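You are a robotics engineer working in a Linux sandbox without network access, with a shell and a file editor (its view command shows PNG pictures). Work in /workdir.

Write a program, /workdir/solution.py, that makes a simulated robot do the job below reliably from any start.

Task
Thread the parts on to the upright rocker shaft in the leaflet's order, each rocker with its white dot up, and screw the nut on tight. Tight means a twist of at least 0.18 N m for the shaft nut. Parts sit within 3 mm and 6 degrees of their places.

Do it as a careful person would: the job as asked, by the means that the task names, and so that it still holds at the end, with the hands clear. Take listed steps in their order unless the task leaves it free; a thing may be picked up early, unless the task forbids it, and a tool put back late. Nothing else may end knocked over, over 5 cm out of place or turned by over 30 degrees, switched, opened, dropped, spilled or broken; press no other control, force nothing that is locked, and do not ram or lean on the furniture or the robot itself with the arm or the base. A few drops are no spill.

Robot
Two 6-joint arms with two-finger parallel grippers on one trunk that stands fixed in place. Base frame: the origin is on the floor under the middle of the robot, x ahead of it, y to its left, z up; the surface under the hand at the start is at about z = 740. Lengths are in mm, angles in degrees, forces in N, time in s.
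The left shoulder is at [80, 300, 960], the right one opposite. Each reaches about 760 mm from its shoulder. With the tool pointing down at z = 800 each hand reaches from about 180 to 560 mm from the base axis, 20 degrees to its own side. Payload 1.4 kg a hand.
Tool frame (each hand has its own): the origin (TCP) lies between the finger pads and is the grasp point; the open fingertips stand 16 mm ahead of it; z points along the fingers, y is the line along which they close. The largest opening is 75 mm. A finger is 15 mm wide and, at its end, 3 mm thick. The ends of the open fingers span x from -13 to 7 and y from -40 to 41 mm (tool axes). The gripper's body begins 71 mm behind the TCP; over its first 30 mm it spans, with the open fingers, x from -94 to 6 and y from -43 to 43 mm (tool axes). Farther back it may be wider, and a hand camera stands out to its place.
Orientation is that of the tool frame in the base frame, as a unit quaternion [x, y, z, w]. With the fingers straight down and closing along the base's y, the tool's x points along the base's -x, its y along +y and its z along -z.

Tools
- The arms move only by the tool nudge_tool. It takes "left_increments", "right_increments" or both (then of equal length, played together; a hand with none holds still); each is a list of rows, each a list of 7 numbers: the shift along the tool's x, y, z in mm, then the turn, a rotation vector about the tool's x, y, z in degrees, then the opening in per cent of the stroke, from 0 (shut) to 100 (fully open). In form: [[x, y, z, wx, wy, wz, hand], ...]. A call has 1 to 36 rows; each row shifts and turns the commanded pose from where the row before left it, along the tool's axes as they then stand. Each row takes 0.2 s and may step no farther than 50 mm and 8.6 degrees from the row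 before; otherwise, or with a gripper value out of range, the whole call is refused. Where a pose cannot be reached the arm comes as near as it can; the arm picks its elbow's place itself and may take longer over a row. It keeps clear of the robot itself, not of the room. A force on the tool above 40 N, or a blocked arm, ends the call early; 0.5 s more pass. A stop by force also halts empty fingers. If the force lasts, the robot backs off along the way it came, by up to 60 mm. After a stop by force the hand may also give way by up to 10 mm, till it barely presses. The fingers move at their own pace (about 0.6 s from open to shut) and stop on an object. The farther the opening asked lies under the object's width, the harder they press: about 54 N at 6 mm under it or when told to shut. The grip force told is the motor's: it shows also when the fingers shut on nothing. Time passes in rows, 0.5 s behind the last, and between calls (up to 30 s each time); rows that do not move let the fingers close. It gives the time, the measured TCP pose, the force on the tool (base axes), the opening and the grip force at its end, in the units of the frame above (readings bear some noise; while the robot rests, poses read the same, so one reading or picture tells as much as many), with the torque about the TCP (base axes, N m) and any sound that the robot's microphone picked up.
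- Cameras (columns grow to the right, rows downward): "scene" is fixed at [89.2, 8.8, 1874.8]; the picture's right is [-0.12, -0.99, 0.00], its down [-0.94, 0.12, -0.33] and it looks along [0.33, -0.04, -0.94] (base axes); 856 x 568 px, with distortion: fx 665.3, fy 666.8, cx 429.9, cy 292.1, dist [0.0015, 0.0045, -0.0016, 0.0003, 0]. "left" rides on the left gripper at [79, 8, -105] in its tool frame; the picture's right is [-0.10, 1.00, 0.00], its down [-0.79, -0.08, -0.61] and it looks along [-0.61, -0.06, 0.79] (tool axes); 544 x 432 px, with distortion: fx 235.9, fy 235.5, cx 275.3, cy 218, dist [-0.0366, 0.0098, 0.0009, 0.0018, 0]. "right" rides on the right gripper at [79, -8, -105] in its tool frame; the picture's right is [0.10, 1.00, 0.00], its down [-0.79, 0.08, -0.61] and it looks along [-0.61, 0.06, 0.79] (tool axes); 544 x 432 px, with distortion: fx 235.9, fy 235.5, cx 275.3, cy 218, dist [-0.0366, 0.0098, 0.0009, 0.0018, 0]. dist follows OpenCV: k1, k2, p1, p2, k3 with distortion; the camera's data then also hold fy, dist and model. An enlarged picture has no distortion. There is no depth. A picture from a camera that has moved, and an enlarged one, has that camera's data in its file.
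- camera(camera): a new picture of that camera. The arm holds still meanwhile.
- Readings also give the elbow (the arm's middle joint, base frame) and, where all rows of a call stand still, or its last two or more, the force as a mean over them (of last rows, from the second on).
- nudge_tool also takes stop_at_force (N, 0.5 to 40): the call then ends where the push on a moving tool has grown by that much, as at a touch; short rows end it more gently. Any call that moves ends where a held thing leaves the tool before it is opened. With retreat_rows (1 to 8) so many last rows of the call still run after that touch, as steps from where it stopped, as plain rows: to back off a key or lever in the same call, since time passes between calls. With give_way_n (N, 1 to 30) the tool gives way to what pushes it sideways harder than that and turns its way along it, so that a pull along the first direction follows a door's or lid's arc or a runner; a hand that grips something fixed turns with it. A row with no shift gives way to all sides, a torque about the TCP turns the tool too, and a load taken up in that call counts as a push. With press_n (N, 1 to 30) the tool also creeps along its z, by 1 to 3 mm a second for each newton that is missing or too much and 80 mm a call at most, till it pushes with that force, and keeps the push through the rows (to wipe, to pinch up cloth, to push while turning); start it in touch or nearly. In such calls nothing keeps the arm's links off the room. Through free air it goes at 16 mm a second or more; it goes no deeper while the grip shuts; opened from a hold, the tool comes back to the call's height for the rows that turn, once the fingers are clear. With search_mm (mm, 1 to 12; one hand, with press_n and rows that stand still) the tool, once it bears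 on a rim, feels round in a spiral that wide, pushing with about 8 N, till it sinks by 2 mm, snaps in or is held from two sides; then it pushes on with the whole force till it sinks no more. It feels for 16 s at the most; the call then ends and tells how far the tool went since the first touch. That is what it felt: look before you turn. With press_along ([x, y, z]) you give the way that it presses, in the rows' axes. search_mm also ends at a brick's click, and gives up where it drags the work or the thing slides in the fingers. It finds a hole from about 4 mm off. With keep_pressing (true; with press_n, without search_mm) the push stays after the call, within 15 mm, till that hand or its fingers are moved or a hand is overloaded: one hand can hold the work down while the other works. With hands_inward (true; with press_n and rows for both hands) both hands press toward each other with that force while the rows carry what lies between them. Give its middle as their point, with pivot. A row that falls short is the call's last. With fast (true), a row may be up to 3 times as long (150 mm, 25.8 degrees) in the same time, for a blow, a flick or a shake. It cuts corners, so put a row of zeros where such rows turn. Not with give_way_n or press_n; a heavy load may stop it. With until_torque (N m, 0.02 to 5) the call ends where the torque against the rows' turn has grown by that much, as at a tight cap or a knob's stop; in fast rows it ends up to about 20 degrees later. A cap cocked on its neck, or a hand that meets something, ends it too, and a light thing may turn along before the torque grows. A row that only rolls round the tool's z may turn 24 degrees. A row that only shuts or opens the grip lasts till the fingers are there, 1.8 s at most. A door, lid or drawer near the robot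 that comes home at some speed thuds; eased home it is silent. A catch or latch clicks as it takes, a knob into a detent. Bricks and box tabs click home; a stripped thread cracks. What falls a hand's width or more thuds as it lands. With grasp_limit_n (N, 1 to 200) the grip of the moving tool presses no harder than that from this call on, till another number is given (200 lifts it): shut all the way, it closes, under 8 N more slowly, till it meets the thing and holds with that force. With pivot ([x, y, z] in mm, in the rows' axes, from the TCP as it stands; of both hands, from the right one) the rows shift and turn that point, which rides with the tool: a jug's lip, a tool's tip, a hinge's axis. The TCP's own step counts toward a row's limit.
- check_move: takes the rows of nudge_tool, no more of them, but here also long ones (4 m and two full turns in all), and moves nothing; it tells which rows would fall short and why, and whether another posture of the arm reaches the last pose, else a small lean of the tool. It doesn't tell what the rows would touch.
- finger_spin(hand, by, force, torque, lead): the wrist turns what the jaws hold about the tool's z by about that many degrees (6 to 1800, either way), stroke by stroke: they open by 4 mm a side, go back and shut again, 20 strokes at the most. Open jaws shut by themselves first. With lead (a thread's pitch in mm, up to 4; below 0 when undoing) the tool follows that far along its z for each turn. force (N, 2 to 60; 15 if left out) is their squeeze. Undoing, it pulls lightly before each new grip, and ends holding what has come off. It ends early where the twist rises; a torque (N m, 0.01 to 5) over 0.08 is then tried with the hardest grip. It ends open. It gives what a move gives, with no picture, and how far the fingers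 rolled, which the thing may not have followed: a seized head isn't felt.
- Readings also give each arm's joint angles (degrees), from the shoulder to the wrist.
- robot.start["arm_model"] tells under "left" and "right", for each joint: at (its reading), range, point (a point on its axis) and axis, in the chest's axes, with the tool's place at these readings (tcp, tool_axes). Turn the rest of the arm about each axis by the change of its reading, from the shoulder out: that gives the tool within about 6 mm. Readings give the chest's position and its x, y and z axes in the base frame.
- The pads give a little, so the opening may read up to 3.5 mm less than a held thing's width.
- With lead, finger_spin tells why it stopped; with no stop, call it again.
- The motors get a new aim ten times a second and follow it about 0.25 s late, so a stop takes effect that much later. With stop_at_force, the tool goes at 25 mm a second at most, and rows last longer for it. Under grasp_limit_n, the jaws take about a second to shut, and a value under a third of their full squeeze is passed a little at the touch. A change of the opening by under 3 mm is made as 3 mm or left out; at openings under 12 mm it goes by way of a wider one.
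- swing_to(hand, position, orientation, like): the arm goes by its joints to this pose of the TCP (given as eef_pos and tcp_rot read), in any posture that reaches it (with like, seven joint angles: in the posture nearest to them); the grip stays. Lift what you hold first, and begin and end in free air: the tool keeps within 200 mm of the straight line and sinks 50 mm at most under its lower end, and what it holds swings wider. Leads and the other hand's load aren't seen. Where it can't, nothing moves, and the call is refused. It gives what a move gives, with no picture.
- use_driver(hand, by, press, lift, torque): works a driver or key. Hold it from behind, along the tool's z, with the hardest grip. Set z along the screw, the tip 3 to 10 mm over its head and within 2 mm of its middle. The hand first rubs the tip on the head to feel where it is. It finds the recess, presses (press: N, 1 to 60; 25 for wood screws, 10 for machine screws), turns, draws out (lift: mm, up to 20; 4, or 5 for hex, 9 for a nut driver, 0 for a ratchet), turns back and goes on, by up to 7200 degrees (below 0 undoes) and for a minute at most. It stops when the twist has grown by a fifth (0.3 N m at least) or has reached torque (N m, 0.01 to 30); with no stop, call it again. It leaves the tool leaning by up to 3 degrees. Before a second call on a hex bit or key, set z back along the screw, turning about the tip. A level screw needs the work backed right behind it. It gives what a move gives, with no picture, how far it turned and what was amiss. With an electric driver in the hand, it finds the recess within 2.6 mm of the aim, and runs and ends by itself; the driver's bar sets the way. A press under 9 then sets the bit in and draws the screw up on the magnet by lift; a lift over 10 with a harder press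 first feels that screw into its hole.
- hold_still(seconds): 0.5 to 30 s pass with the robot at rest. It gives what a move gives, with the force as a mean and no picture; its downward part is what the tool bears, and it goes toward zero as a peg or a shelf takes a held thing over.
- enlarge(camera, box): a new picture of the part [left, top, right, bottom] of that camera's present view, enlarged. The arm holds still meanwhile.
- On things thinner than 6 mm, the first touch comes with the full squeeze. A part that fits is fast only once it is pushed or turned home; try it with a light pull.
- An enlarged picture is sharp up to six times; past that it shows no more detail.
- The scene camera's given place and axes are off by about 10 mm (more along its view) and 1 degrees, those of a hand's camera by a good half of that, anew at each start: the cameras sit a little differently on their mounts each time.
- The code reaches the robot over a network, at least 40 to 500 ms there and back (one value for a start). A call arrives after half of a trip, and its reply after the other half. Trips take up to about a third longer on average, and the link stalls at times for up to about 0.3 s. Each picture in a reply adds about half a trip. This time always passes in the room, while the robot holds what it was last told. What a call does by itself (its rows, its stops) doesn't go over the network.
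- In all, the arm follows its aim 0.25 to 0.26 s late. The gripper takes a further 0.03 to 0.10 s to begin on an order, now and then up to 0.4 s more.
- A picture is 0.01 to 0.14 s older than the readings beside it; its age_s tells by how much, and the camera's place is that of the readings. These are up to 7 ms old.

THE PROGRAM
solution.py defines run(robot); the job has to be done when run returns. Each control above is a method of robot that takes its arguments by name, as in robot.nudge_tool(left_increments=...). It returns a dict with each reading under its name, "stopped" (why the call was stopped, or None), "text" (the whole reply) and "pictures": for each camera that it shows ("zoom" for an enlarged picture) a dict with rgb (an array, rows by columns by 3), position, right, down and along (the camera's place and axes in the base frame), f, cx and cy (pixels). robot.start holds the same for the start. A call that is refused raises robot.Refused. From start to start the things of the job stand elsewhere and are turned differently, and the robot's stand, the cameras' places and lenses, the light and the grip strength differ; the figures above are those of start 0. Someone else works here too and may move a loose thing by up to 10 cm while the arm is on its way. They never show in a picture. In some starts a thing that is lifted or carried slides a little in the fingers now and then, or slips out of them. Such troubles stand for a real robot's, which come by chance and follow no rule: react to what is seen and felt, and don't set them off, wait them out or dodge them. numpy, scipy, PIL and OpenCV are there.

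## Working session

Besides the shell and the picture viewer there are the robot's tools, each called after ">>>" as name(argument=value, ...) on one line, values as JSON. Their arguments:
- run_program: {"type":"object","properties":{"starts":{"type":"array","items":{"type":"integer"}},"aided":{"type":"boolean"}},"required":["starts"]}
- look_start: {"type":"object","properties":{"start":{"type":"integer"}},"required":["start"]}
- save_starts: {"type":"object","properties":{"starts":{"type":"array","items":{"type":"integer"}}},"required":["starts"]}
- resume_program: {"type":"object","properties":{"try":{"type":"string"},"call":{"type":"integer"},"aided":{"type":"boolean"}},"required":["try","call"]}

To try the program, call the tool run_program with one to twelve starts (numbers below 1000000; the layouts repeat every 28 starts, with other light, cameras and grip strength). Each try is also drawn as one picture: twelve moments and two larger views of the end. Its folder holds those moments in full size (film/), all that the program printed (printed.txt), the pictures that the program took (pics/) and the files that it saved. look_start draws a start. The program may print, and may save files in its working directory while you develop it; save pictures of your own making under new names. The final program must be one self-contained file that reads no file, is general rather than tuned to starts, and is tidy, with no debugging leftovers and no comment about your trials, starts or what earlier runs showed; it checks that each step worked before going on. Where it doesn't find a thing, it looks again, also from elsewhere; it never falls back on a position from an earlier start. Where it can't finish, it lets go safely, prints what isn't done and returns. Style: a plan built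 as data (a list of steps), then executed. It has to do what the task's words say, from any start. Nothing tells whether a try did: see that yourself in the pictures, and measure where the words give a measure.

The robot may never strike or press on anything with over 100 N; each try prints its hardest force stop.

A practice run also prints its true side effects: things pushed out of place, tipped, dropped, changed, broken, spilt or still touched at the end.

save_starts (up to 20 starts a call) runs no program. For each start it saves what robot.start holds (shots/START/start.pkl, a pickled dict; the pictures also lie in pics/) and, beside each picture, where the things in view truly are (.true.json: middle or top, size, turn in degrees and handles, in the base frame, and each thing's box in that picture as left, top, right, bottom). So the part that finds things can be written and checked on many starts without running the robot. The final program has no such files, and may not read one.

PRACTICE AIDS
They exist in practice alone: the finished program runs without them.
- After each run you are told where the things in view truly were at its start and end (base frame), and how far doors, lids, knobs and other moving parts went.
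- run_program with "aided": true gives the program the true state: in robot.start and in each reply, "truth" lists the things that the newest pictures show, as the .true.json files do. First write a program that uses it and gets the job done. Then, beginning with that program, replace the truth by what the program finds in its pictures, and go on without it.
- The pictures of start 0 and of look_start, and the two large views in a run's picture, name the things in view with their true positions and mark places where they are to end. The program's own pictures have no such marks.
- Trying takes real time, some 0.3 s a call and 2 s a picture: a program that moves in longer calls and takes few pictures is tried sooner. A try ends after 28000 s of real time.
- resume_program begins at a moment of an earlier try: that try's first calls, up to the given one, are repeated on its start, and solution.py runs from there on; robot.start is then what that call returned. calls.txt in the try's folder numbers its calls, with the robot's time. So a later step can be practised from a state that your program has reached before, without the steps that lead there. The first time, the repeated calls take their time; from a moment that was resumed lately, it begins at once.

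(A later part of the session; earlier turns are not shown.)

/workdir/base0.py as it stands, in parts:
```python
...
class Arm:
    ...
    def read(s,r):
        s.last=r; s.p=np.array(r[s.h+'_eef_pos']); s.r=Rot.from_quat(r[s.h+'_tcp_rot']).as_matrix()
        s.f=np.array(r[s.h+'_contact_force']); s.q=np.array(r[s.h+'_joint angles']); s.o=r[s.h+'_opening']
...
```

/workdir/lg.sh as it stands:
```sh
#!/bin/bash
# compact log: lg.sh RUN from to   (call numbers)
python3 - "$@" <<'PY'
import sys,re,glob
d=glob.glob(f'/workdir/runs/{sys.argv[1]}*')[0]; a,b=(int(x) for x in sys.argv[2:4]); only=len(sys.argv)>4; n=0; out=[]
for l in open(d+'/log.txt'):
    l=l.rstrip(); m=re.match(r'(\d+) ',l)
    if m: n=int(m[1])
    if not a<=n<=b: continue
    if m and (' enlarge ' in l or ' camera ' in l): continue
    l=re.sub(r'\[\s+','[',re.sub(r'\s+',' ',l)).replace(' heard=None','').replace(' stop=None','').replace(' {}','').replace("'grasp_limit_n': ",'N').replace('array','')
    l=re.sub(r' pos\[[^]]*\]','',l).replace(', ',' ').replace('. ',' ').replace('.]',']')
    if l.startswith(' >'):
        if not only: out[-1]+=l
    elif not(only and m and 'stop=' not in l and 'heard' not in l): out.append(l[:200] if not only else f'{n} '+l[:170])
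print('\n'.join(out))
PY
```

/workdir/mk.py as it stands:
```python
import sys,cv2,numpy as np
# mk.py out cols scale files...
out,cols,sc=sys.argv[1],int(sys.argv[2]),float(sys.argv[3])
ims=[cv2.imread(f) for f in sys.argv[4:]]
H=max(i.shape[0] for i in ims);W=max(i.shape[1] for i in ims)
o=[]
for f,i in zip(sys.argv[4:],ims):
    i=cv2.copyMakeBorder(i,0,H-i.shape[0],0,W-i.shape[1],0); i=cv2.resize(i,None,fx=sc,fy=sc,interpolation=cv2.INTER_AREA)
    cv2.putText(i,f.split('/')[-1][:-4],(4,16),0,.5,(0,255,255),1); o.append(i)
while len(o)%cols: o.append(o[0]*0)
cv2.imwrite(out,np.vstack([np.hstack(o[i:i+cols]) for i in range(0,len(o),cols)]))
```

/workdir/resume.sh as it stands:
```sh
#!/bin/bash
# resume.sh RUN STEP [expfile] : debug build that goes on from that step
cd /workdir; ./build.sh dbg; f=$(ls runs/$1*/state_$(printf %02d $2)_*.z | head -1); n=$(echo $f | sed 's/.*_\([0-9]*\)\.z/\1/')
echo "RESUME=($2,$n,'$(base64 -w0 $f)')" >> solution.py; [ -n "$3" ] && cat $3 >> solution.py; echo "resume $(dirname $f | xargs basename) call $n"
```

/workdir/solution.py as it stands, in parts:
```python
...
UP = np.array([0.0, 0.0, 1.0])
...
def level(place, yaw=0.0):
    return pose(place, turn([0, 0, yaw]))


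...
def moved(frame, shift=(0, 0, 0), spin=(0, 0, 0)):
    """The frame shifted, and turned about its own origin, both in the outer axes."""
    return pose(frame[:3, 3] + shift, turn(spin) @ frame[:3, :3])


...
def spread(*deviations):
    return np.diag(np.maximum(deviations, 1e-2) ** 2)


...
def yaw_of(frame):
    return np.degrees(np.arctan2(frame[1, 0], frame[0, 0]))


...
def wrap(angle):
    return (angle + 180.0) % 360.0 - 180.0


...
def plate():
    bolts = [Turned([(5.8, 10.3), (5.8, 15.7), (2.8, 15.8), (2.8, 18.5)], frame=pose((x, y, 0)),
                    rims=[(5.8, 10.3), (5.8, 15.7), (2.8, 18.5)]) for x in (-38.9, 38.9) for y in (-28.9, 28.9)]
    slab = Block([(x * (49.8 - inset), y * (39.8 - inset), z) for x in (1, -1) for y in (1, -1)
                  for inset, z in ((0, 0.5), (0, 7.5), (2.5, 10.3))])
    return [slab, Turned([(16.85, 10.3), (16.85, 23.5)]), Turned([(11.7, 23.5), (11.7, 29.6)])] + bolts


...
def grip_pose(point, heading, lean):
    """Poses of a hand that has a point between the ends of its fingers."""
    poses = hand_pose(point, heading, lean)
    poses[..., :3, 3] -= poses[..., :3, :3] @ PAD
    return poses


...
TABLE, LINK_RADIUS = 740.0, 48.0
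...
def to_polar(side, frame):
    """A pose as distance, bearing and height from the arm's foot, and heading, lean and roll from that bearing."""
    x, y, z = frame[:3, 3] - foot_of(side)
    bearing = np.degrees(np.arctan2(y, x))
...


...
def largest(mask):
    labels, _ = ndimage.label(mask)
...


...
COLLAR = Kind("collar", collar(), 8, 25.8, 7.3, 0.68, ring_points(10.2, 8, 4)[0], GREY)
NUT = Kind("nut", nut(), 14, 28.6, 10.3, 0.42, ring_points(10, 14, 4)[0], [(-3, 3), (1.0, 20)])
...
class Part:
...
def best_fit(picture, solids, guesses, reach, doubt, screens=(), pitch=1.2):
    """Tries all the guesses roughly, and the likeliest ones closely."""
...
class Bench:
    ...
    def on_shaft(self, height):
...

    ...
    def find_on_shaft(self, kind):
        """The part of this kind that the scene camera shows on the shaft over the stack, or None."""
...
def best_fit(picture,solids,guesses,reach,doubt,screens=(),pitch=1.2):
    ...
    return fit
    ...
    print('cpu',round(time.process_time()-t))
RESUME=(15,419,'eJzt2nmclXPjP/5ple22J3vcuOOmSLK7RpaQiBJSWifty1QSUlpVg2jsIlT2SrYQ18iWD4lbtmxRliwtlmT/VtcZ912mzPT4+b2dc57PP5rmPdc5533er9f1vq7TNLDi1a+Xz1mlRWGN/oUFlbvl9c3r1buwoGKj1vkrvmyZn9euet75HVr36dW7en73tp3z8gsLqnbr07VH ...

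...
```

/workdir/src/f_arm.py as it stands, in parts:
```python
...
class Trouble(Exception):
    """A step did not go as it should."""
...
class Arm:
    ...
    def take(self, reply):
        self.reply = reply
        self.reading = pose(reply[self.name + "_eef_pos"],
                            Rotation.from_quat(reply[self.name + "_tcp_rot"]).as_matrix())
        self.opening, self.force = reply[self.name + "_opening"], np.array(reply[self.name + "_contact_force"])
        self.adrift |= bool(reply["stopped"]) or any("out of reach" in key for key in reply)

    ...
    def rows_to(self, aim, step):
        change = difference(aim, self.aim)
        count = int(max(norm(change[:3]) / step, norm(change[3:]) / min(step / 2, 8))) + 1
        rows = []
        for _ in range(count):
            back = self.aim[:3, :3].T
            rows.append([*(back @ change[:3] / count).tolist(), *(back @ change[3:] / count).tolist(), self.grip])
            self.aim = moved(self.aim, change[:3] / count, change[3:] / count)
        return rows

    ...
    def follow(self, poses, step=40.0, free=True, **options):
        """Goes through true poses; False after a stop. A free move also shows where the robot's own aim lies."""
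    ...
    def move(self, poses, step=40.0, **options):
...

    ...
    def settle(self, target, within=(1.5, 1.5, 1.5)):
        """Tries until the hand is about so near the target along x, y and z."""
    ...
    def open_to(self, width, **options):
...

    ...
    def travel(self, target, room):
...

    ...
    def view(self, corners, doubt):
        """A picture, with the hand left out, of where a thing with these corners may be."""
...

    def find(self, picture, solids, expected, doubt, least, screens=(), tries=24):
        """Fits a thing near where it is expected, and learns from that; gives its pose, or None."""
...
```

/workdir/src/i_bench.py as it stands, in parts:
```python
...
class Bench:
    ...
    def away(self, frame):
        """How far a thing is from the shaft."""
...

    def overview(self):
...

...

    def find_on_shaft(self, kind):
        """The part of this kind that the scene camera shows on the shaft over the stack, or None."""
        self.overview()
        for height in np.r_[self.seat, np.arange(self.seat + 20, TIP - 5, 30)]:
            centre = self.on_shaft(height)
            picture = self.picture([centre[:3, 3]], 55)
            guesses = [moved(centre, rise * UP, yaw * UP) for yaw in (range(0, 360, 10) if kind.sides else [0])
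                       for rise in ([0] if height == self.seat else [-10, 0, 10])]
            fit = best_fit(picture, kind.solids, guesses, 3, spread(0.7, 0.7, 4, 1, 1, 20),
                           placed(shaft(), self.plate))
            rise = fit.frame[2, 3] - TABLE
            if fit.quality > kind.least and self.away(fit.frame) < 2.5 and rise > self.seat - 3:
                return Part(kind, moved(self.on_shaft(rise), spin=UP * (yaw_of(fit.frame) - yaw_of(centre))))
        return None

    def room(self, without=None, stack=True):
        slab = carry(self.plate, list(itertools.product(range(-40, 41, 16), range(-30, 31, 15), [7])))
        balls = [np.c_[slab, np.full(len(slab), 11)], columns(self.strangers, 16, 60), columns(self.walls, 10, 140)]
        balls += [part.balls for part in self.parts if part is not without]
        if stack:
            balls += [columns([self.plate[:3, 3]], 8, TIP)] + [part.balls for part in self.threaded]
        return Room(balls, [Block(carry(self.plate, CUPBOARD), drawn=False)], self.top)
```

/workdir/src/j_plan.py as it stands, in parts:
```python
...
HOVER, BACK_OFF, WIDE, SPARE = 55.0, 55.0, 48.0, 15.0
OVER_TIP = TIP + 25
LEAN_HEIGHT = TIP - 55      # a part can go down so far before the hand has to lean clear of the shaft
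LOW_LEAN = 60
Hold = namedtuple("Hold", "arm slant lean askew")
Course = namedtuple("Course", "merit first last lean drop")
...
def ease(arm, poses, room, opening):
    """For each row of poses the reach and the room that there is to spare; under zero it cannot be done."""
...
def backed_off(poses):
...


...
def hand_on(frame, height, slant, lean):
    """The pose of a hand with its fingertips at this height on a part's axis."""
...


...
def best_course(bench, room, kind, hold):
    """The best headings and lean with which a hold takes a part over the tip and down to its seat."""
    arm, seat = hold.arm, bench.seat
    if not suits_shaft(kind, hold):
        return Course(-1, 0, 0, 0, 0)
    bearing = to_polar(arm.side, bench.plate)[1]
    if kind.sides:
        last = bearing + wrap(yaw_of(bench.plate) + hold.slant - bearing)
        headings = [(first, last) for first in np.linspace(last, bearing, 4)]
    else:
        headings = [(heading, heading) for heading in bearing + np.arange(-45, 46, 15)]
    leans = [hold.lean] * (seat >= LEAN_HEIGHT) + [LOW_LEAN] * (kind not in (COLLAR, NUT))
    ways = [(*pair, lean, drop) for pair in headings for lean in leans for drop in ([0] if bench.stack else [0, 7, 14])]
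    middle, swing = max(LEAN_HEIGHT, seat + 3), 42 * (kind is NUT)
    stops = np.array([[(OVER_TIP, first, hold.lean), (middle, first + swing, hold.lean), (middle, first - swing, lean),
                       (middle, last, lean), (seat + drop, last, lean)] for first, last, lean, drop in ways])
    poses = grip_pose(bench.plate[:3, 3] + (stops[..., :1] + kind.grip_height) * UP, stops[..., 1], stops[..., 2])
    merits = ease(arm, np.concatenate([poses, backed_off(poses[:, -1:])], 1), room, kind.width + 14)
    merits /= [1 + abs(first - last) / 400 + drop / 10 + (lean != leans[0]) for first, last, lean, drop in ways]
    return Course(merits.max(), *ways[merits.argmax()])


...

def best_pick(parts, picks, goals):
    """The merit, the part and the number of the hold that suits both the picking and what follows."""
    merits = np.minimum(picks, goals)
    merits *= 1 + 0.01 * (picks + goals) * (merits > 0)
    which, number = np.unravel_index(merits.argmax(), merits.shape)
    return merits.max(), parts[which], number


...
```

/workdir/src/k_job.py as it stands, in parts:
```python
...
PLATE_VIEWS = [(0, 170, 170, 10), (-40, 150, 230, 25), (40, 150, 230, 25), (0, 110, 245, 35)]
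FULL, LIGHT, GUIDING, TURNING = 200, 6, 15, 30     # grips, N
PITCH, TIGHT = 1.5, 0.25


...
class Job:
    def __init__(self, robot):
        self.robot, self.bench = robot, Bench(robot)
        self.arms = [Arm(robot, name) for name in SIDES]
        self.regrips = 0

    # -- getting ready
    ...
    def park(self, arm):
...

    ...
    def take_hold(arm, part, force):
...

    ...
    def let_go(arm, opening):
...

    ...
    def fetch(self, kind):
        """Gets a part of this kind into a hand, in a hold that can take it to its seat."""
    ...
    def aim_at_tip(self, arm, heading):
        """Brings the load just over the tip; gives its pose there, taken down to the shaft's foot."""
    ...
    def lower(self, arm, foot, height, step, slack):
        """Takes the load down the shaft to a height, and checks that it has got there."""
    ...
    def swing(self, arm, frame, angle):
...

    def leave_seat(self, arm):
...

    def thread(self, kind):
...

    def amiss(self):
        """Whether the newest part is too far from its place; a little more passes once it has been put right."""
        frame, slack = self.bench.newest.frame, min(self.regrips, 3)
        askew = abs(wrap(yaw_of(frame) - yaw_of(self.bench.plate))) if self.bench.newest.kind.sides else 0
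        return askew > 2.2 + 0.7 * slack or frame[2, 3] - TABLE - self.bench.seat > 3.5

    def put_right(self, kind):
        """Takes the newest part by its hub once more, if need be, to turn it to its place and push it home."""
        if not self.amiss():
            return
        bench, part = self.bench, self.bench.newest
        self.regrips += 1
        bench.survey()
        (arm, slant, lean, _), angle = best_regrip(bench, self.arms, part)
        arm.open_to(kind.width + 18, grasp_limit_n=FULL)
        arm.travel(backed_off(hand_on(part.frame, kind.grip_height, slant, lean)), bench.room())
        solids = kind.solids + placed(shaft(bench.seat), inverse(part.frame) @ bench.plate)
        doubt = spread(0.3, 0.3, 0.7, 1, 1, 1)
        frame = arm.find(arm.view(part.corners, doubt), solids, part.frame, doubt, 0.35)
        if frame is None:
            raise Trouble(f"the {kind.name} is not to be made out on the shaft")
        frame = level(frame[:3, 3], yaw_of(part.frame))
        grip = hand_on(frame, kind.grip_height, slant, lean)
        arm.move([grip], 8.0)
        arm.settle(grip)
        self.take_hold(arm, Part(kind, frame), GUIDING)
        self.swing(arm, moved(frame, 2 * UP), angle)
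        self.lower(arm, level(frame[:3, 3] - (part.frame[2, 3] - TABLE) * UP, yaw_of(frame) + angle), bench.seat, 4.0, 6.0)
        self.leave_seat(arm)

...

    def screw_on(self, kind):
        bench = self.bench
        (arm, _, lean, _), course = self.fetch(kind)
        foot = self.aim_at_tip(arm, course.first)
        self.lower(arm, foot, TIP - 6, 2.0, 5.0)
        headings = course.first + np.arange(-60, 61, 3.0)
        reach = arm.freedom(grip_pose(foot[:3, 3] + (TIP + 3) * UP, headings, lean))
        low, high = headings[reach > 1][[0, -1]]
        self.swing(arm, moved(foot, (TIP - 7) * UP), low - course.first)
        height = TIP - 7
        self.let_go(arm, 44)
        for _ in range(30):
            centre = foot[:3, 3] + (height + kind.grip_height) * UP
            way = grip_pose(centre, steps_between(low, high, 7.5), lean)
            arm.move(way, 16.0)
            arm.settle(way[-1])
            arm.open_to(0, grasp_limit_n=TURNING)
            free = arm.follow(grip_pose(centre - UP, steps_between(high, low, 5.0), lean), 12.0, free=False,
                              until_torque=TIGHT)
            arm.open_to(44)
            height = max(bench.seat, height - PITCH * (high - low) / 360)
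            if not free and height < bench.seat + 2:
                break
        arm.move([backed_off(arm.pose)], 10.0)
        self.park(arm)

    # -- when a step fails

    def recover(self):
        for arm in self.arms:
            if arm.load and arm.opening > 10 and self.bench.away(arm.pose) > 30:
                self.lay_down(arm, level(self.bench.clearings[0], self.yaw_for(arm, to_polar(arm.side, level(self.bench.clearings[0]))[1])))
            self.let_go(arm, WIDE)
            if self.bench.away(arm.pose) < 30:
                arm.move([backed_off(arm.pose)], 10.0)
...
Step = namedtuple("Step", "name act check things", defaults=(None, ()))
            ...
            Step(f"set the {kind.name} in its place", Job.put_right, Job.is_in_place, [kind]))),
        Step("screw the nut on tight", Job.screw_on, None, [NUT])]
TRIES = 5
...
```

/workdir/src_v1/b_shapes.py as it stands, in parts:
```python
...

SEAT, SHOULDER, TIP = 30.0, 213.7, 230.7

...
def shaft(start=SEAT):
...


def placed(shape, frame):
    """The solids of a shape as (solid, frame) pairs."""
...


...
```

```bash
cd /workdir
cat > ed.py <<'EOF'
def sub(path,a,b):
    s=open(path).read(); assert s.count(a)==1,(path,a,s.count(a)); open(path,'w').write(s.replace(a,b))
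def between(path,a,b,new):
    s=open(path).read(); i=s.index(a); j=s.index(b,i); open(path,'w').write(s[:i]+new+s[j:])
EOF
python3 - <<'EOF'
from ed import *
f='src/k_job.py'
between(f,'    def screw_on(','    # -- when a step fails','''    # -- the nut

    def start_nut(self, kind):
        """Sets the nut on the tip, turns it back to find the thread's start, and then forward into it."""
        (arm, *_), course = self.fetch(kind)
        foot = self.aim_at_tip(arm, course.first)
        self.lower(arm, foot, THREAD_START, 2.0, 4.0)
        self.swing(arm, moved(foot, (THREAD_START - 1) * UP), FIRST_TURN)
        self.swing(arm, moved(foot, (THREAD_START - 2) * UP, FIRST_TURN * UP), -2 * FIRST_TURN)
        self.leave_seat(arm)

    def tighten(self, kind):
        """Turns the nut stroke by stroke until it holds against the twist.

        The strokes are quick, since the stack creeps round for as long as the nut drags on it.
        """
        bench, nut = self.bench, self.bench.newest
        arm, lean, headings = best_strokes(bench, self.arms)

        def around(some_headings, sink=0.0):
            return grip_pose(nut.frame[:3, 3] + (kind.grip_height - sink) * UP, some_headings, lean)

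        arm.open_to(WIDE, grasp_limit_n=FULL)
        arm.travel(backed_off(around(headings[0])), bench.room())
        nut.frame = self.see_on_shaft(arm, nut)
        for stroke in range(int(9 * 360 / np.ptp(headings))):
            arm.move(around(headings[::-1] if stroke else headings[:1]), 17.0 if stroke else 8.0)
            if stroke % 4 == 0:
                nut.frame = self.see_on_shaft(arm, nut)
            arm.settle(around(headings[0]))
            self.take_hold(arm, nut, FULL)
            ran_free = arm.follow(around(headings[1:], 1.0), 17.0, free=False, fast=True, until_torque=TWIST)
            self.tight = "torque" in arm.reply["stopped"] if not ran_free else arm.torque[2] > TWIST
            self.let_go(arm, WIDE)
            if self.tight or not ran_free:
                break
            nut.frame = moved(nut.frame, -UP * PITCH * np.ptp(headings) / 360)
        arm.move([backed_off(arm.pose)], 10.0)
        self.park(arm)

    def is_tight(self, kind):
        self.bench.newest = self.bench.find_on_shaft(kind) or self.bench.newest
        return self.tight and self.bench.newest.frame[2, 3] < TABLE + self.bench.seat + 2.5

''')
between(f,'        solids = kind.solids + placed(shaft(bench.seat), inverse','        grip = hand_on(frame','''        frame = self.see_on_shaft(arm, part)
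''')
sub(f,'''    def amiss(self):''','''    def see_on_shaft(self, arm, part):
        """The pose of a part on the shaft, as it seems to an empty hand."""
        doubt = spread(0.3, 0.3, 1.5, 1, 1, 1)
        screens = placed(shaft(), self.bench.plate)
        frame = arm.find(arm.view(part.corners, doubt), part.kind.solids, part.frame, doubt, 0.35, screens)
        if frame is None:
            raise Trouble(f"the {part.kind.name} is not to be made out on the shaft")
        return level(frame[:3, 3], yaw_of(part.frame))

    def amiss(self):''')
sub(f,'''FULL, LIGHT, GUIDING, TURNING = 200, 6, 15, 30     # grips, N
PITCH, TIGHT = 1.5, 0.25
''','''FULL, LIGHT, GUIDING = 200, 6, 15     # grips, N
PITCH, THREAD_START, TWIST = 1.5, TIP - 6, 0.3
''')
sub(f,'''        self.regrips = 0
''','''        self.regrips, self.tight = 0, False
''')
sub(f,'''        Step("screw the nut on tight", Job.screw_on, None, [NUT])]''','''        Step("start the nut on its thread", Job.start_nut, Job.is_threaded, [NUT]),
        Step("screw the nut on tight", Job.tighten, Job.is_tight, [NUT])]''')
sub('src/f_arm.py','''self.opening, self.force = reply[self.name + "_opening"], np.array(reply[self.name + "_contact_force"])''','''self.opening, self.torque = reply[self.name + "_opening"], reply[self.name + "_torque"]''')
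sub('src/f_arm.py','min(step / 2, 8))','min(step / 2, 8.5))')
f='src/j_plan.py'
sub(f,'LOW_LEAN = 60\n','LOW_LEAN, FIRST_TURN = 60, 42\n')
sub(f,'42 * (kind is NUT)','FIRST_TURN * (kind is NUT)')
sub(f,'''def best_pick(''','''def best_strokes(bench, arms):
    """The arm, the lean and the run of headings, clockwise, with which the nut can be turned farthest."""
    room, options = bench.room(stack=False), []
    for arm, lean in itertools.product(arms, range(25, 51, 5)):
        headings = to_polar(arm.side, bench.plate)[1] - np.linspace(-60, 60, 17)
        poses = grip_pose(bench.on_shaft(THREAD_START + NUT.grip_height)[:3, 3], headings, lean)
        spare = ease(arm, np.stack([poses, backed_off(poses)], 1), room, WIDE)
        if (spare > 4).any():
            run = largest(spare > 4)
            options.append((run.sum() + spare[run].min() / 5 - lean / 20, arm, lean, headings[run]))
    best = max(options, key=lambda option: option[0], default=None)
    if best is None or len(best[3]) < 4:
        raise Trouble("no hand can turn the nut")
    return best[1:]


def best_pick(''')
sub('src/k_job.py','PITCH, THREAD_START, TWIST = 1.5, TIP - 6, 0.3','PITCH, TWIST = 1.5, 0.3')
sub('src/b_shapes.py','SEAT, SHOULDER, TIP = 30.0, 213.7, 230.7','SEAT, SHOULDER, THREAD_START, TIP = 30.0, 213.7, 224.5, 230.7')
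EOF
./resume.sh 022_start2 15 && sed -i 's/^RESUME=(15,/RESUME=(26,/' solution.py
```

```text
resume 022_start2 call 419
```

>>> resume_program(try="022_start2", call=419, aided=true)

```text
start 2: the program ran to its end; ended at 967 s after 82 calls; force stops 0; side effects: none; picture: runs/026_start2/film.png
truly, at the start (base frame, mm): inlet rocker middle [512.0, 92.0, 747.0], turned 135.0 degrees; shaft pedestal middle [320.0, 188.0, 749.0], turned -82.0 degrees; exhaust rocker middle [274.0, -207.0, 747.0], turned 136.0 degrees; spacer spring middle [309.0, 36.0, 750.0], turned -92.0 degrees; inlet rocker middle [639.0, 214.0, 747.0], turned -34.0 degrees; shaft pedestal middle [296.0, -109.0, 749.0], turned 145.0 degrees; exhaust rocker middle [454.0, -214.0, 747.0], turned -167.0 degrees; spacer spring middle [291.0, 265.0, 750.0], turned -9.0 degrees; inlet rocker middle [500.0, -68.0, 747.0], turned 6.0 degrees; shaft pedestal middle [429.0, 177.0, 749.0], turned 31.0 degrees; exhaust rocker middle [534.0, -235.0, 747.0], turned -89.0 degrees; end collar middle [500.0, -15.0, 744.0], turned -62.0 degrees; shaft nut middle [579.0, 0.0, 747.0], turned -127.0 degrees; new nozzle middle [435.0, -330.0, 767.0], turned 90.0 degrees; new spacer middle [345.0, -330.0, 746.0], turned 90.0 degrees; rusty spacer middle [535.0, -330.0, 746.0], turned 90.0 degrees
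truly, at the end (base frame, mm): inlet rocker middle [406.0, 38.0, 909.0], turned -89.0 degrees; shaft pedestal middle [395.0, 40.0, 793.0], turned -91.0 degrees; exhaust rocker middle [405.0, 36.0, 809.0], turned -90.0 degrees; spacer spring middle [405.0, 40.0, 892.0], turned -127.0 degrees; inlet rocker middle [406.0, 38.0, 777.0], turned -89.0 degrees; shaft pedestal middle [395.0, 40.0, 859.0], turned -90.0 degrees; exhaust rocker middle [405.0, 36.0, 875.0], turned -90.0 degrees; spacer spring middle [405.0, 40.0, 826.0], turned -141.0 degrees; inlet rocker middle [406.0, 37.0, 843.0], turned -90.0 degrees; shaft pedestal middle [396.0, 40.0, 925.0], turned -89.0 degrees; exhaust rocker middle [406.0, 36.0, 941.0], turned -91.0 degrees; end collar middle [405.0, 40.0, 952.0], turned -73.0 degrees; shaft nut middle [405.0, 40.0, 971.0], turned 166.0 degrees; new spacer middle [345.0, -330.0, 746.0], turned 90.0 degrees; right spares cupboard door middle [479.0, 688.0, 920.0], turned to 0.0 degrees (shut 0.0, open 105.0)
truly, parts that move: right spares cupboard door turns from 0 (shut) to 105 (open) degrees: 0 at the start, 0 to 0 on the way, 0 at the end
[470] start the nut on its thread: no nut is to be seen
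[479] start the nut on its thread: no nut is to be seen
[488] start the nut on its thread: no nut is to be seen
[497] start the nut on its thread: no nut is to be seen
[501] Not done start the nut on its thread
[501] cpu 19
```

```bash
cd /workdir && ./lg.sh 026 444 472 | cut -c1-200 | tail -22; r=runs/026_start2; python3 mk.py view/a.png 2 1 $(ls $r/d*find_on_shaft.jpg | sed -n 2p) $(ls $r/d*see_load.jpg | tail -1)
```

```text
453 t899.7 right rows3 g64 o48.3 gf0.1 F[0.4 0.4 1.7] T[-0.02 0.07 0.01] > come_down miss [0.8 0.1 0.3 0 -0.3 0.1] free 25
454 t900.9 right rows1 g0 {N200} o26.2 gf50.1 F[0.2 0.3 1.3] T[-0.01 0.11 0.02]
455 t903.4 right rows8 g0 o26.2 gf49.9 F[7.5 3.5 -2.0] T[-0.04 0.03 0.0] > pick miss [-0.1 0.9 0.8 0.4 -0.2 0.2] free 21
456 t907.7 right rows17 g0 o26.2 gf50.1 F[3.7 4.0 1.3] T[-0.03 0.01 -0.04] > aim_at_tip miss [1.7 0.5 1 0.2 0.1 -0.1] free 9
# fit d010 see_load q0.89 d [0.4 0.3 -1.2 -0.6 0.6 -0 ] yaw 16.0 z 993.8 tilt 0.9 true [(1000.0 -118.0 0)]
# fit d011 see_shaft q0.65 d [1.4 -1.1 0.1 -0 -0 0 ]
458 t909.8 right rows4 g0 o26.2 gf49.8 F[4.0 3.4 1.2] T[-0.03 0.02 -0.03] > aim_at_tip miss [1.3 1.4 2.1 0.2 -0.3 0.2] free 33
# fit d012 see_load q0.84 d [0.3 0.2 -0.1 -0.1 -0.1 0 ] yaw 15.8 z 979.0 tilt 0.4 true [(985.0 -118.0 0)]
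# fit d013 see_shaft q0.62 d [1.2 -0.8 0.1 -0 -0 0 ]
460 t911.6 right rows2 g0 o26.2 gf50.0 F[2.9 2.9 2.1] T[-0.07 0.02 -0.06] > aim_at_tip miss [0.6 0.8 0.1 0.2 -0.1 0.2] free 34
461 t913.7 right rows7 g0 o26.2 gf50.0 F[3.2 3.4 2.1] T[0.03 -0.04 0.0] > lower miss [0 0.2 -0.5 -0.2 -0.1 -0.2] free 35
462 t916.5 right rows10 g0 o26.2 gf50.3 F[-5.2 -0.9 -2.7] T[-0.01 -0.06 -0.57] > swing miss [-0.2 -0.3 -1.1 -0.1 -1 2.4] free 19
463 t920.9 right rows18 g0 o26.2 gf50.0 F[-0.6 -0.5 -0.2] T[0.11 0.02 0.06] > swing miss [1 -1.5 -1.7 -0.2 0 -0.5] free 23
464 t922.0 right rows1 g57 o42.2 gf0.0 F[-1.6 -3.1 -0.9] T[0.02 0.04 0.05]
465 t924.4 right rows8 g57 o42.2 gf0.1 F[0.1 -1.8 -2.6] T[0.06 -0.01 0.12] > leave_seat miss [-1.1 -0.7 -0.2 -0.1 0.4 -0.1] free 14
466 t932.5 right rows36 g57 o42.2 gf0.0 F[-1.0 0.8 -0.7] T[-0.08 -0.03 0.06]
467 t934.0 right rows4 g57 o42.2 gf0.0 F[0.7 -2.1 1.2] T[-0.09 0.0 -0.04] > park miss [-2.3 0.2 4.3 -0.3 0.6 -0.4] free 14
# best d014 find_on_shaft q0.93 [404 54 956.6] yaw -101.1 tilt 0.4
## stack nut None truth [('inl' 777.0 -89.0 0) ('sha' 793.0 -91.0 0) ('exh' 809.0 -90.0 0) ('spa' 826.0 -141.0 0) ('inl' 843.0 -90.0 0) ('sha' 859.0 -90.0 0) ('exh' 875.0 -90.0 0) ('spa' 892.0 -127.0 
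## PRINT start the nut on its thread: no nut is to be seen
471 t936.7 left rows1 g64 o47.9 gf0.1 F[0.7 -0.6 -0.2] T[0.02 -0.01 -0.01]
472 t937.8 right rows1 g64 o48.3 gf0.1 F[1.2 -0.8 0.1] T[-0.03 0.03 -0.03]
```

View /workdir/view/a.png

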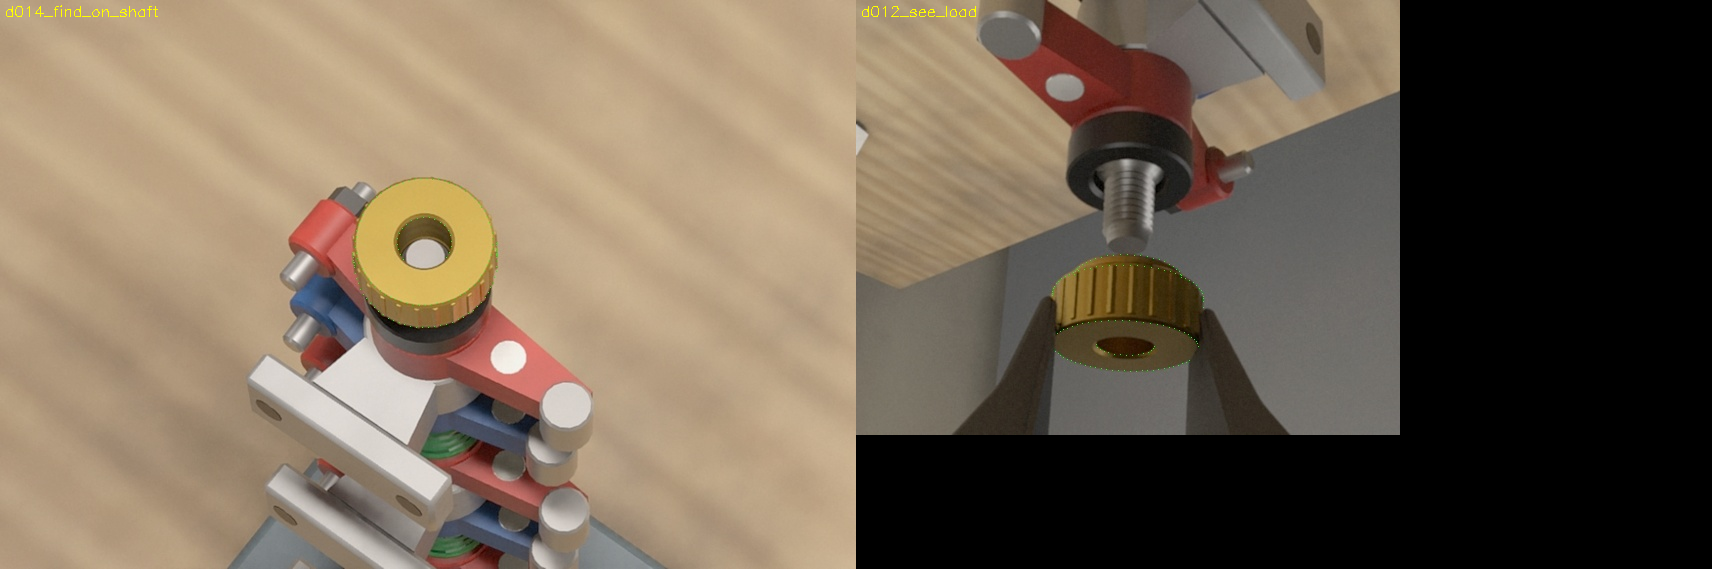

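```bash
cd /workdir && python3 - <<'EOF'
from ed import *
between('src/i_bench.py','    def find_on_shaft(','    def room(','''    def find_on_shaft(self, kind):
        """The part of this kind that the scene camera shows on the shaft over the stack, or None."""
        self.overview()
        picture = self.picture([self.on_shaft(height)[:3, 3] for height in (self.seat, TIP)], 42)
        yaws = range(0, 360, 10) if kind.sides else [0]
        for heights in ([self.seat], np.arange(self.seat + 8, TIP, 10)):
            guesses = [moved(self.on_shaft(height), spin=yaw * UP) for height in heights for yaw in yaws]
            fit = best_fit(picture, kind.solids, guesses, 3, spread(1, 1, 3, 1, 1, 20), placed(shaft(), self.plate))
            sight, aside = fit.frame[:3, 3] - picture.frame[:3, 3], (self.plate - fit.frame)[:2, 3]
            frame = moved(fit.frame, sight * (aside @ sight[:2]) / (sight[:2] @ sight[:2]))
            height = frame[2, 3] - TABLE
            if fit.quality > max(kind.least, 0.5) and self.away(frame) < 2 and height > self.seat - 4:
                return Part(kind, level(self.on_shaft(height)[:3, 3], yaw_of(frame)))
        return None

''')
f='src/k_job.py'
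sub(f,'''        """Sets the nut on the tip, turns it back to find the thread's start, and then forward into it."""
''','''        """Sets the nut on the tip and turns it into the thread."""
''')
sub(f,'''        self.swing(arm, moved(foot, (THREAD_START - 1) * UP), FIRST_TURN)
        self.swing(arm, moved(foot, (THREAD_START - 2) * UP, FIRST_TURN * UP), -2 * FIRST_TURN)
''','''        self.swing(arm, moved(foot, (THREAD_START - 1.5) * UP), -FIRST_TURN)
''')
f='src/j_plan.py'
sub(f,'LOW_LEAN, FIRST_TURN = 60, 42','LOW_LEAN, FIRST_TURN = 60, 50')
between(f,'''    if kind.sides:
        last = bearing''','    merits = ease(arm, np.concat','''    if kind.sides:
        last = bearing + wrap(yaw_of(bench.plate) + hold.slant - bearing)
        headings = [(first, last) for first in np.linspace(last, bearing, 4)]
    else:
        headings = [(first, first - FIRST_TURN * (kind is NUT)) for first in bearing + np.arange(-45, 46, 15)]
    leans = [hold.lean] * (seat >= LEAN_HEIGHT) + [LOW_LEAN] * (kind not in (COLLAR, NUT))
    ways = [(*pair, lean, drop) for pair in headings for lean in leans for drop in ([0] if bench.stack else [0, 7, 14])]
    middle = max(LEAN_HEIGHT, seat + 3)
    stops = np.array([[(OVER_TIP, first, hold.lean), (middle, first, hold.lean), (middle, first, lean),
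                       (middle, last, lean), (seat + drop, last, lean)] for first, last, lean, drop in ways])
    poses = grip_pose(bench.plate[:3, 3] + (stops[..., :1] + kind.grip_height) * UP, stops[..., 1], stops[..., 2])
''')
EOF
./resume.sh 022_start2 15 && sed -i 's/^RESUME=(15,/RESUME=(26,/' solution.py
```

```text
resume 022_start2 call 419
```

>>> resume_program(try="022_start2", call=419, aided=true)

```text
start 2: the program ran to its end; ended at 1167 s after 136 calls; force stops 0; side effects: none; picture: runs/027_start2/film.png
truly, at the start (base frame, mm): inlet rocker middle [512.0, 92.0, 747.0], turned 135.0 degrees; shaft pedestal middle [320.0, 188.0, 749.0], turned -82.0 degrees; exhaust rocker middle [274.0, -207.0, 747.0], turned 136.0 degrees; spacer spring middle [309.0, 36.0, 750.0], turned -92.0 degrees; inlet rocker middle [639.0, 214.0, 747.0], turned -34.0 degrees; shaft pedestal middle [296.0, -109.0, 749.0], turned 145.0 degrees; exhaust rocker middle [454.0, -214.0, 747.0], turned -167.0 degrees; spacer spring middle [291.0, 265.0, 750.0], turned -9.0 degrees; inlet rocker middle [500.0, -68.0, 747.0], turned 6.0 degrees; shaft pedestal middle [429.0, 177.0, 749.0], turned 31.0 degrees; exhaust rocker middle [534.0, -235.0, 747.0], turned -89.0 degrees; end collar middle [500.0, -15.0, 744.0], turned -62.0 degrees; shaft nut middle [579.0, 0.0, 747.0], turned -127.0 degrees; new nozzle middle [435.0, -330.0, 767.0], turned 90.0 degrees; new spacer middle [345.0, -330.0, 746.0], turned 90.0 degrees; rusty spacer middle [535.0, -330.0, 746.0], turned 90.0 degrees
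truly, at the end (base frame, mm): inlet rocker middle [406.0, 38.0, 909.0], turned -92.0 degrees; shaft pedestal middle [395.0, 40.0, 793.0], turned -91.0 degrees; exhaust rocker middle [405.0, 36.0, 809.0], turned -91.0 degrees; spacer spring middle [405.0, 40.0, 892.0], turned -130.0 degrees; inlet rocker middle [406.0, 38.0, 777.0], turned -89.0 degrees; shaft pedestal middle [395.0, 40.0, 859.0], turned -92.0 degrees; exhaust rocker middle [405.0, 36.0, 875.0], turned -93.0 degrees; spacer spring middle [405.0, 40.0, 826.0], turned -142.0 degrees; inlet rocker middle [406.0, 37.0, 843.0], turned -92.0 degrees; shaft pedestal middle [396.0, 41.0, 925.0], turned -93.0 degrees; exhaust rocker middle [405.0, 35.0, 941.0], turned -95.0 degrees; end collar middle [405.0, 40.0, 952.0], turned -79.0 degrees; shaft nut middle [405.0, 40.0, 963.0], turned -106.0 degrees; new spacer middle [345.0, -330.0, 746.0], turned 90.0 degrees; right spares cupboard door middle [479.0, 688.0, 920.0], turned to 0.0 degrees (shut 0.0, open 105.0)
truly, parts that move: right spares cupboard door turns from 0 (shut) to 105 (open) degrees: 0 at the start, 0 to 0 on the way, 0 at the end
[555] cpu 4
```

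```bash
cd /workdir && ./lg.sh 027 458 600 | grep -E "until_t|best|fit|stack|STEP|swing" | cut -c1-250 | sed "s/'fast': True 'until_torque': 0.3//"
```

```text
# fit d010 see_load q0.84 d [0.6 0.9 -0.6 -0.7 0.3 0.1] yaw 31.1 z 992.0 tilt 1.1 true [(998.0 -103.0 0)]
# fit d011 see_shaft q0.60 d [1 -0.9 -0.5 0 0 0 ]
# fit d012 see_load q0.85 d [0.6 1 -0.5 1.5 -0.1 0.3] yaw 31.3 z 979.0 tilt 1.3 true [(986.0 -103.0 0)]
# fit d013 see_shaft q0.65 d [0.9 -0.7 -0.2 0.1 0 0 ]
463 t917.6 right rows12 g0 o26.2 gf49.6 F[-2.7 -3.9 -3.1] T[0.01 -0.03 0.08] > swing miss [0.4 -1.1 -1.4 -0.5 0.1 -0.7] free 26
# best d014 find_on_shaft q0.93 [404 54 956.7] yaw -97.4 tilt 0.4
## stack nut [7.7 -7.6] truth [('inl' 777.0 -89.0 0) ('sha' 793.0 -91.0 0) ('exh' 809.0 -90.0 0) ('spa' 826.0 -141.0 0) ('inl' 843.0 -90.0 0) ('sha' 859.0 -90.0 0) ('exh' 875.0 -90.0 0) ('spa' 892.0 -
## STEP 29 screw the nut on tight at call 469
# fit d015 see_on_shaft q0.85 d [-0 0.1 0.8 0.6 -1.1 -0 ]
# fit d016 see_on_shaft q0.71 d [-0.2 1 -0 0.1 0.1 -0 ]
477 t951.0 left rows17 g0 {} o26.6 gf49.9 F[-5.4 1.5 -0.1] T[-0.03 -0.11 0.04] > tighten miss [-0.4 0.1 -0.2 0.1 -0.2 -0.4] free 25
481 t962.8 left rows17 g0 {} o26.6 gf50.1 F[-2.8 0.1 0.3] T[-0.09 0.26 0.01] > tighten miss [-0.4 0.9 -1.2 0.7 -0.2 -0.7] free 25
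485 t973.6 left rows17 g0 {} o26.6 gf50.3 F[-3.4 0.0 -0.5] T[0.02 0.17 0.02] > tighten miss [-0.7 0.9 -1.6 0.6 -0.2 -0.3] free 25
489 t984.7 left rows17 g0 {} o26.6 gf50.6 F[-5.9 -1.0 -0.8] T[-0.03 -0.03 0.07] > tighten miss [-0.5 1.3 -0.8 0.6 -0.3 -0.2] free 26
# fit d017 see_on_shaft q0.74 d [0.3 -1.2 -0.1 0 0 0 ]
495 t998.0 left rows17 g0 {} o26.6 gf49.8 F[-4.8 0.4 -0.3] T[-0.07 -0.09 0.03] > tighten miss [-0.1 -0.4 -1.2 0 -0.1 -0.3] free 26
499 t1009.6 left rows17 g0 {} o26.6 gf50.2 F[-6.1 -0.1 0.3] T[-0.04 -0.26 0.07] > tighten miss [-0.2 -0.2 -0.9 -0.1 -0.1 -0 ] free 26
503 t1021.4 left rows17 g0 {} o26.6 gf49.7 F[-5.1 1.0 -0.2] T[0.02 -0.04 0.06] > tighten miss [0.1 -0.5 -1.2 0.1 0.1 -0.4] free 26
507 t1034.5 left rows17 g0 {} o26.2 gf50.7 F[-3.4 0.3 1.2] T[0.0 0.0 0.02] > tighten miss [0.1 -0.1 -0.5 -0.1 -0 -0.4] free 26
# fit d018 see_on_shaft q0.76 d [-0.4 -0.2 0 0.1 0.1 -0 ]
512 t1045.9 left rows17 g0 {} o26.2 gf49.5 F[-4.5 1.0 -0.7] T[-0.03 -0.07 0.03] > tighten miss [-0.5 -0.8 -0.5 0.1 0.1 -0.4] free 26
516 t1058.1 left rows17 g0 {} o26.2 gf49.5 F[-5.4 0.3 0.8] T[0.03 -0.03 0.06] > tighten miss [-0.5 -0.9 -0.9 -0.1 -0 -0.4] free 26
520 t1071.0 left rows17 g0 {} o26.2 gf49.7 F[-4.0 0.6 0.6] T[-0.03 0.11 0.02] > tighten miss [-0.4 -1 -0.9 -0 0 -0.7] free 27
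524 t1082.4 left rows17 g0 {} o26.2 gf49.6 F[-4.6 0.4 -0.6] T[-0.12 0.01 0.01] > tighten miss [-0.4 -0.9 -0.4 -0.1 -0 -0.4] free 27
# fit d019 see_on_shaft q0.73 d [-0.4 0 0 0.1 0.1 -0 ]
529 t1094.9 left rows17 g0 {} o26.2 gf50.1 F[-3.7 0.9 -0.7] T[-0.09 -0.07 0.01] > tighten miss [-0.7 -1.2 -0.3 -0 -0 -0.4] free 27
533 t1107.5 left rows17 g0 {} o26.2 gf50.0 F[-4.8 1.2 0.6] T[-0.05 -0.08 0.03] > tighten miss [-0.8 -1.2 -0.4 -0.2 -0.1 -0.3] free 27
537 t1118.7 left rows17 g0 {} o26.2 gf50.1 F[-3.5 0.9 -0.4] T[-0.02 -0.15 0.0] > tighten miss [-0.7 -0.5 -0.6 0 0 -0.1] free 27
541 t1130.9 left rows17 g0 {} o26.2 gf49.9 F[-2.7 0.4 -0.4] T[-0.06 -0.04 0.0] > tighten miss [-0.6 -1.1 -1 -0.3 -0.1 -0.4] free 27
# fit d020 see_on_shaft q0.69 d [-0.3 -0.2 0.2 0 0 -0 ]
546 t1142.7 left rows17 g0 {} o26.2 gf49.8 F[-3.9 0.8 0.1] T[0.01 -0.06 0.05] > tighten miss [-1 -1.4 -0.5 -0.3 -0 -0.6] free 27
550 t1156.7 left rows17 g0 {} o26.2 gf50.1 F[1.0 0.1 2.6] T[0.14 -0.04 -0.02] stop=stopped in row 13 (left hand): the torque grew by the amount asked; the commanded pos
# best d021 find_on_shaft q0.90 [401.7 51.9 955.4] yaw -95.4 tilt 0.5
## stack nut [-1.1 -5.6] truth [('inl' 777.0 -89.0 0) ('sha' 793.0 -91.0 0) ('exh' 809.0 -91.0 0) ('spa' 826.0 -142.0 0) ('inl' 843.0 -92.0 0) ('sha' 859.0 -92.0 0) ('exh' 875.0 -93.0 0) ('spa' 892.0 
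```

```bash
cd /workdir && ls && wc -l src/*.py
```

```text
C2.pkl
W.pkl
__pycache__
base0.py
build.sh
dbg.py
dbg2.py
dev.py
ed.py
exp.py
exp_nut.py
exp_thread.py
fr.pkl
kin0.py
kin_12.pkl
kin_14.pkl
kin_2.pkl
kinres.pkl
lg.sh
lib0.py
meas.py
meas2.py
mk.py
mont.py
o1.txt
o2.txt
pics
resume.sh
runs
shots
solution.py
src
src_v1
start0
t1.py
t10.py
t11.py
t12.py
t13.py
t14.py
t15.py
t16.py
t17.py
t18.py
t19.py
t2.py
t20.py
t21.py
t22.py
t23.py
t24.py
t25.py
t26.py
t27.py
t3.py
t30.py
t31.py
t4.py
t5.py
t6.py
t7.py
t8.py
t9.py
tune.py
view
   87 src/a_geom.py
  160 src/b_shapes.py
  176 src/c_fit.py
   67 src/d_reach.py
   92 src/e_room.py
  272 src/f_arm.py
   93 src/g_chart.py
   99 src/h_kinds.py
  122 src/i_bench.py
  171 src/j_plan.py
  403 src/k_job.py
 1742 total
```

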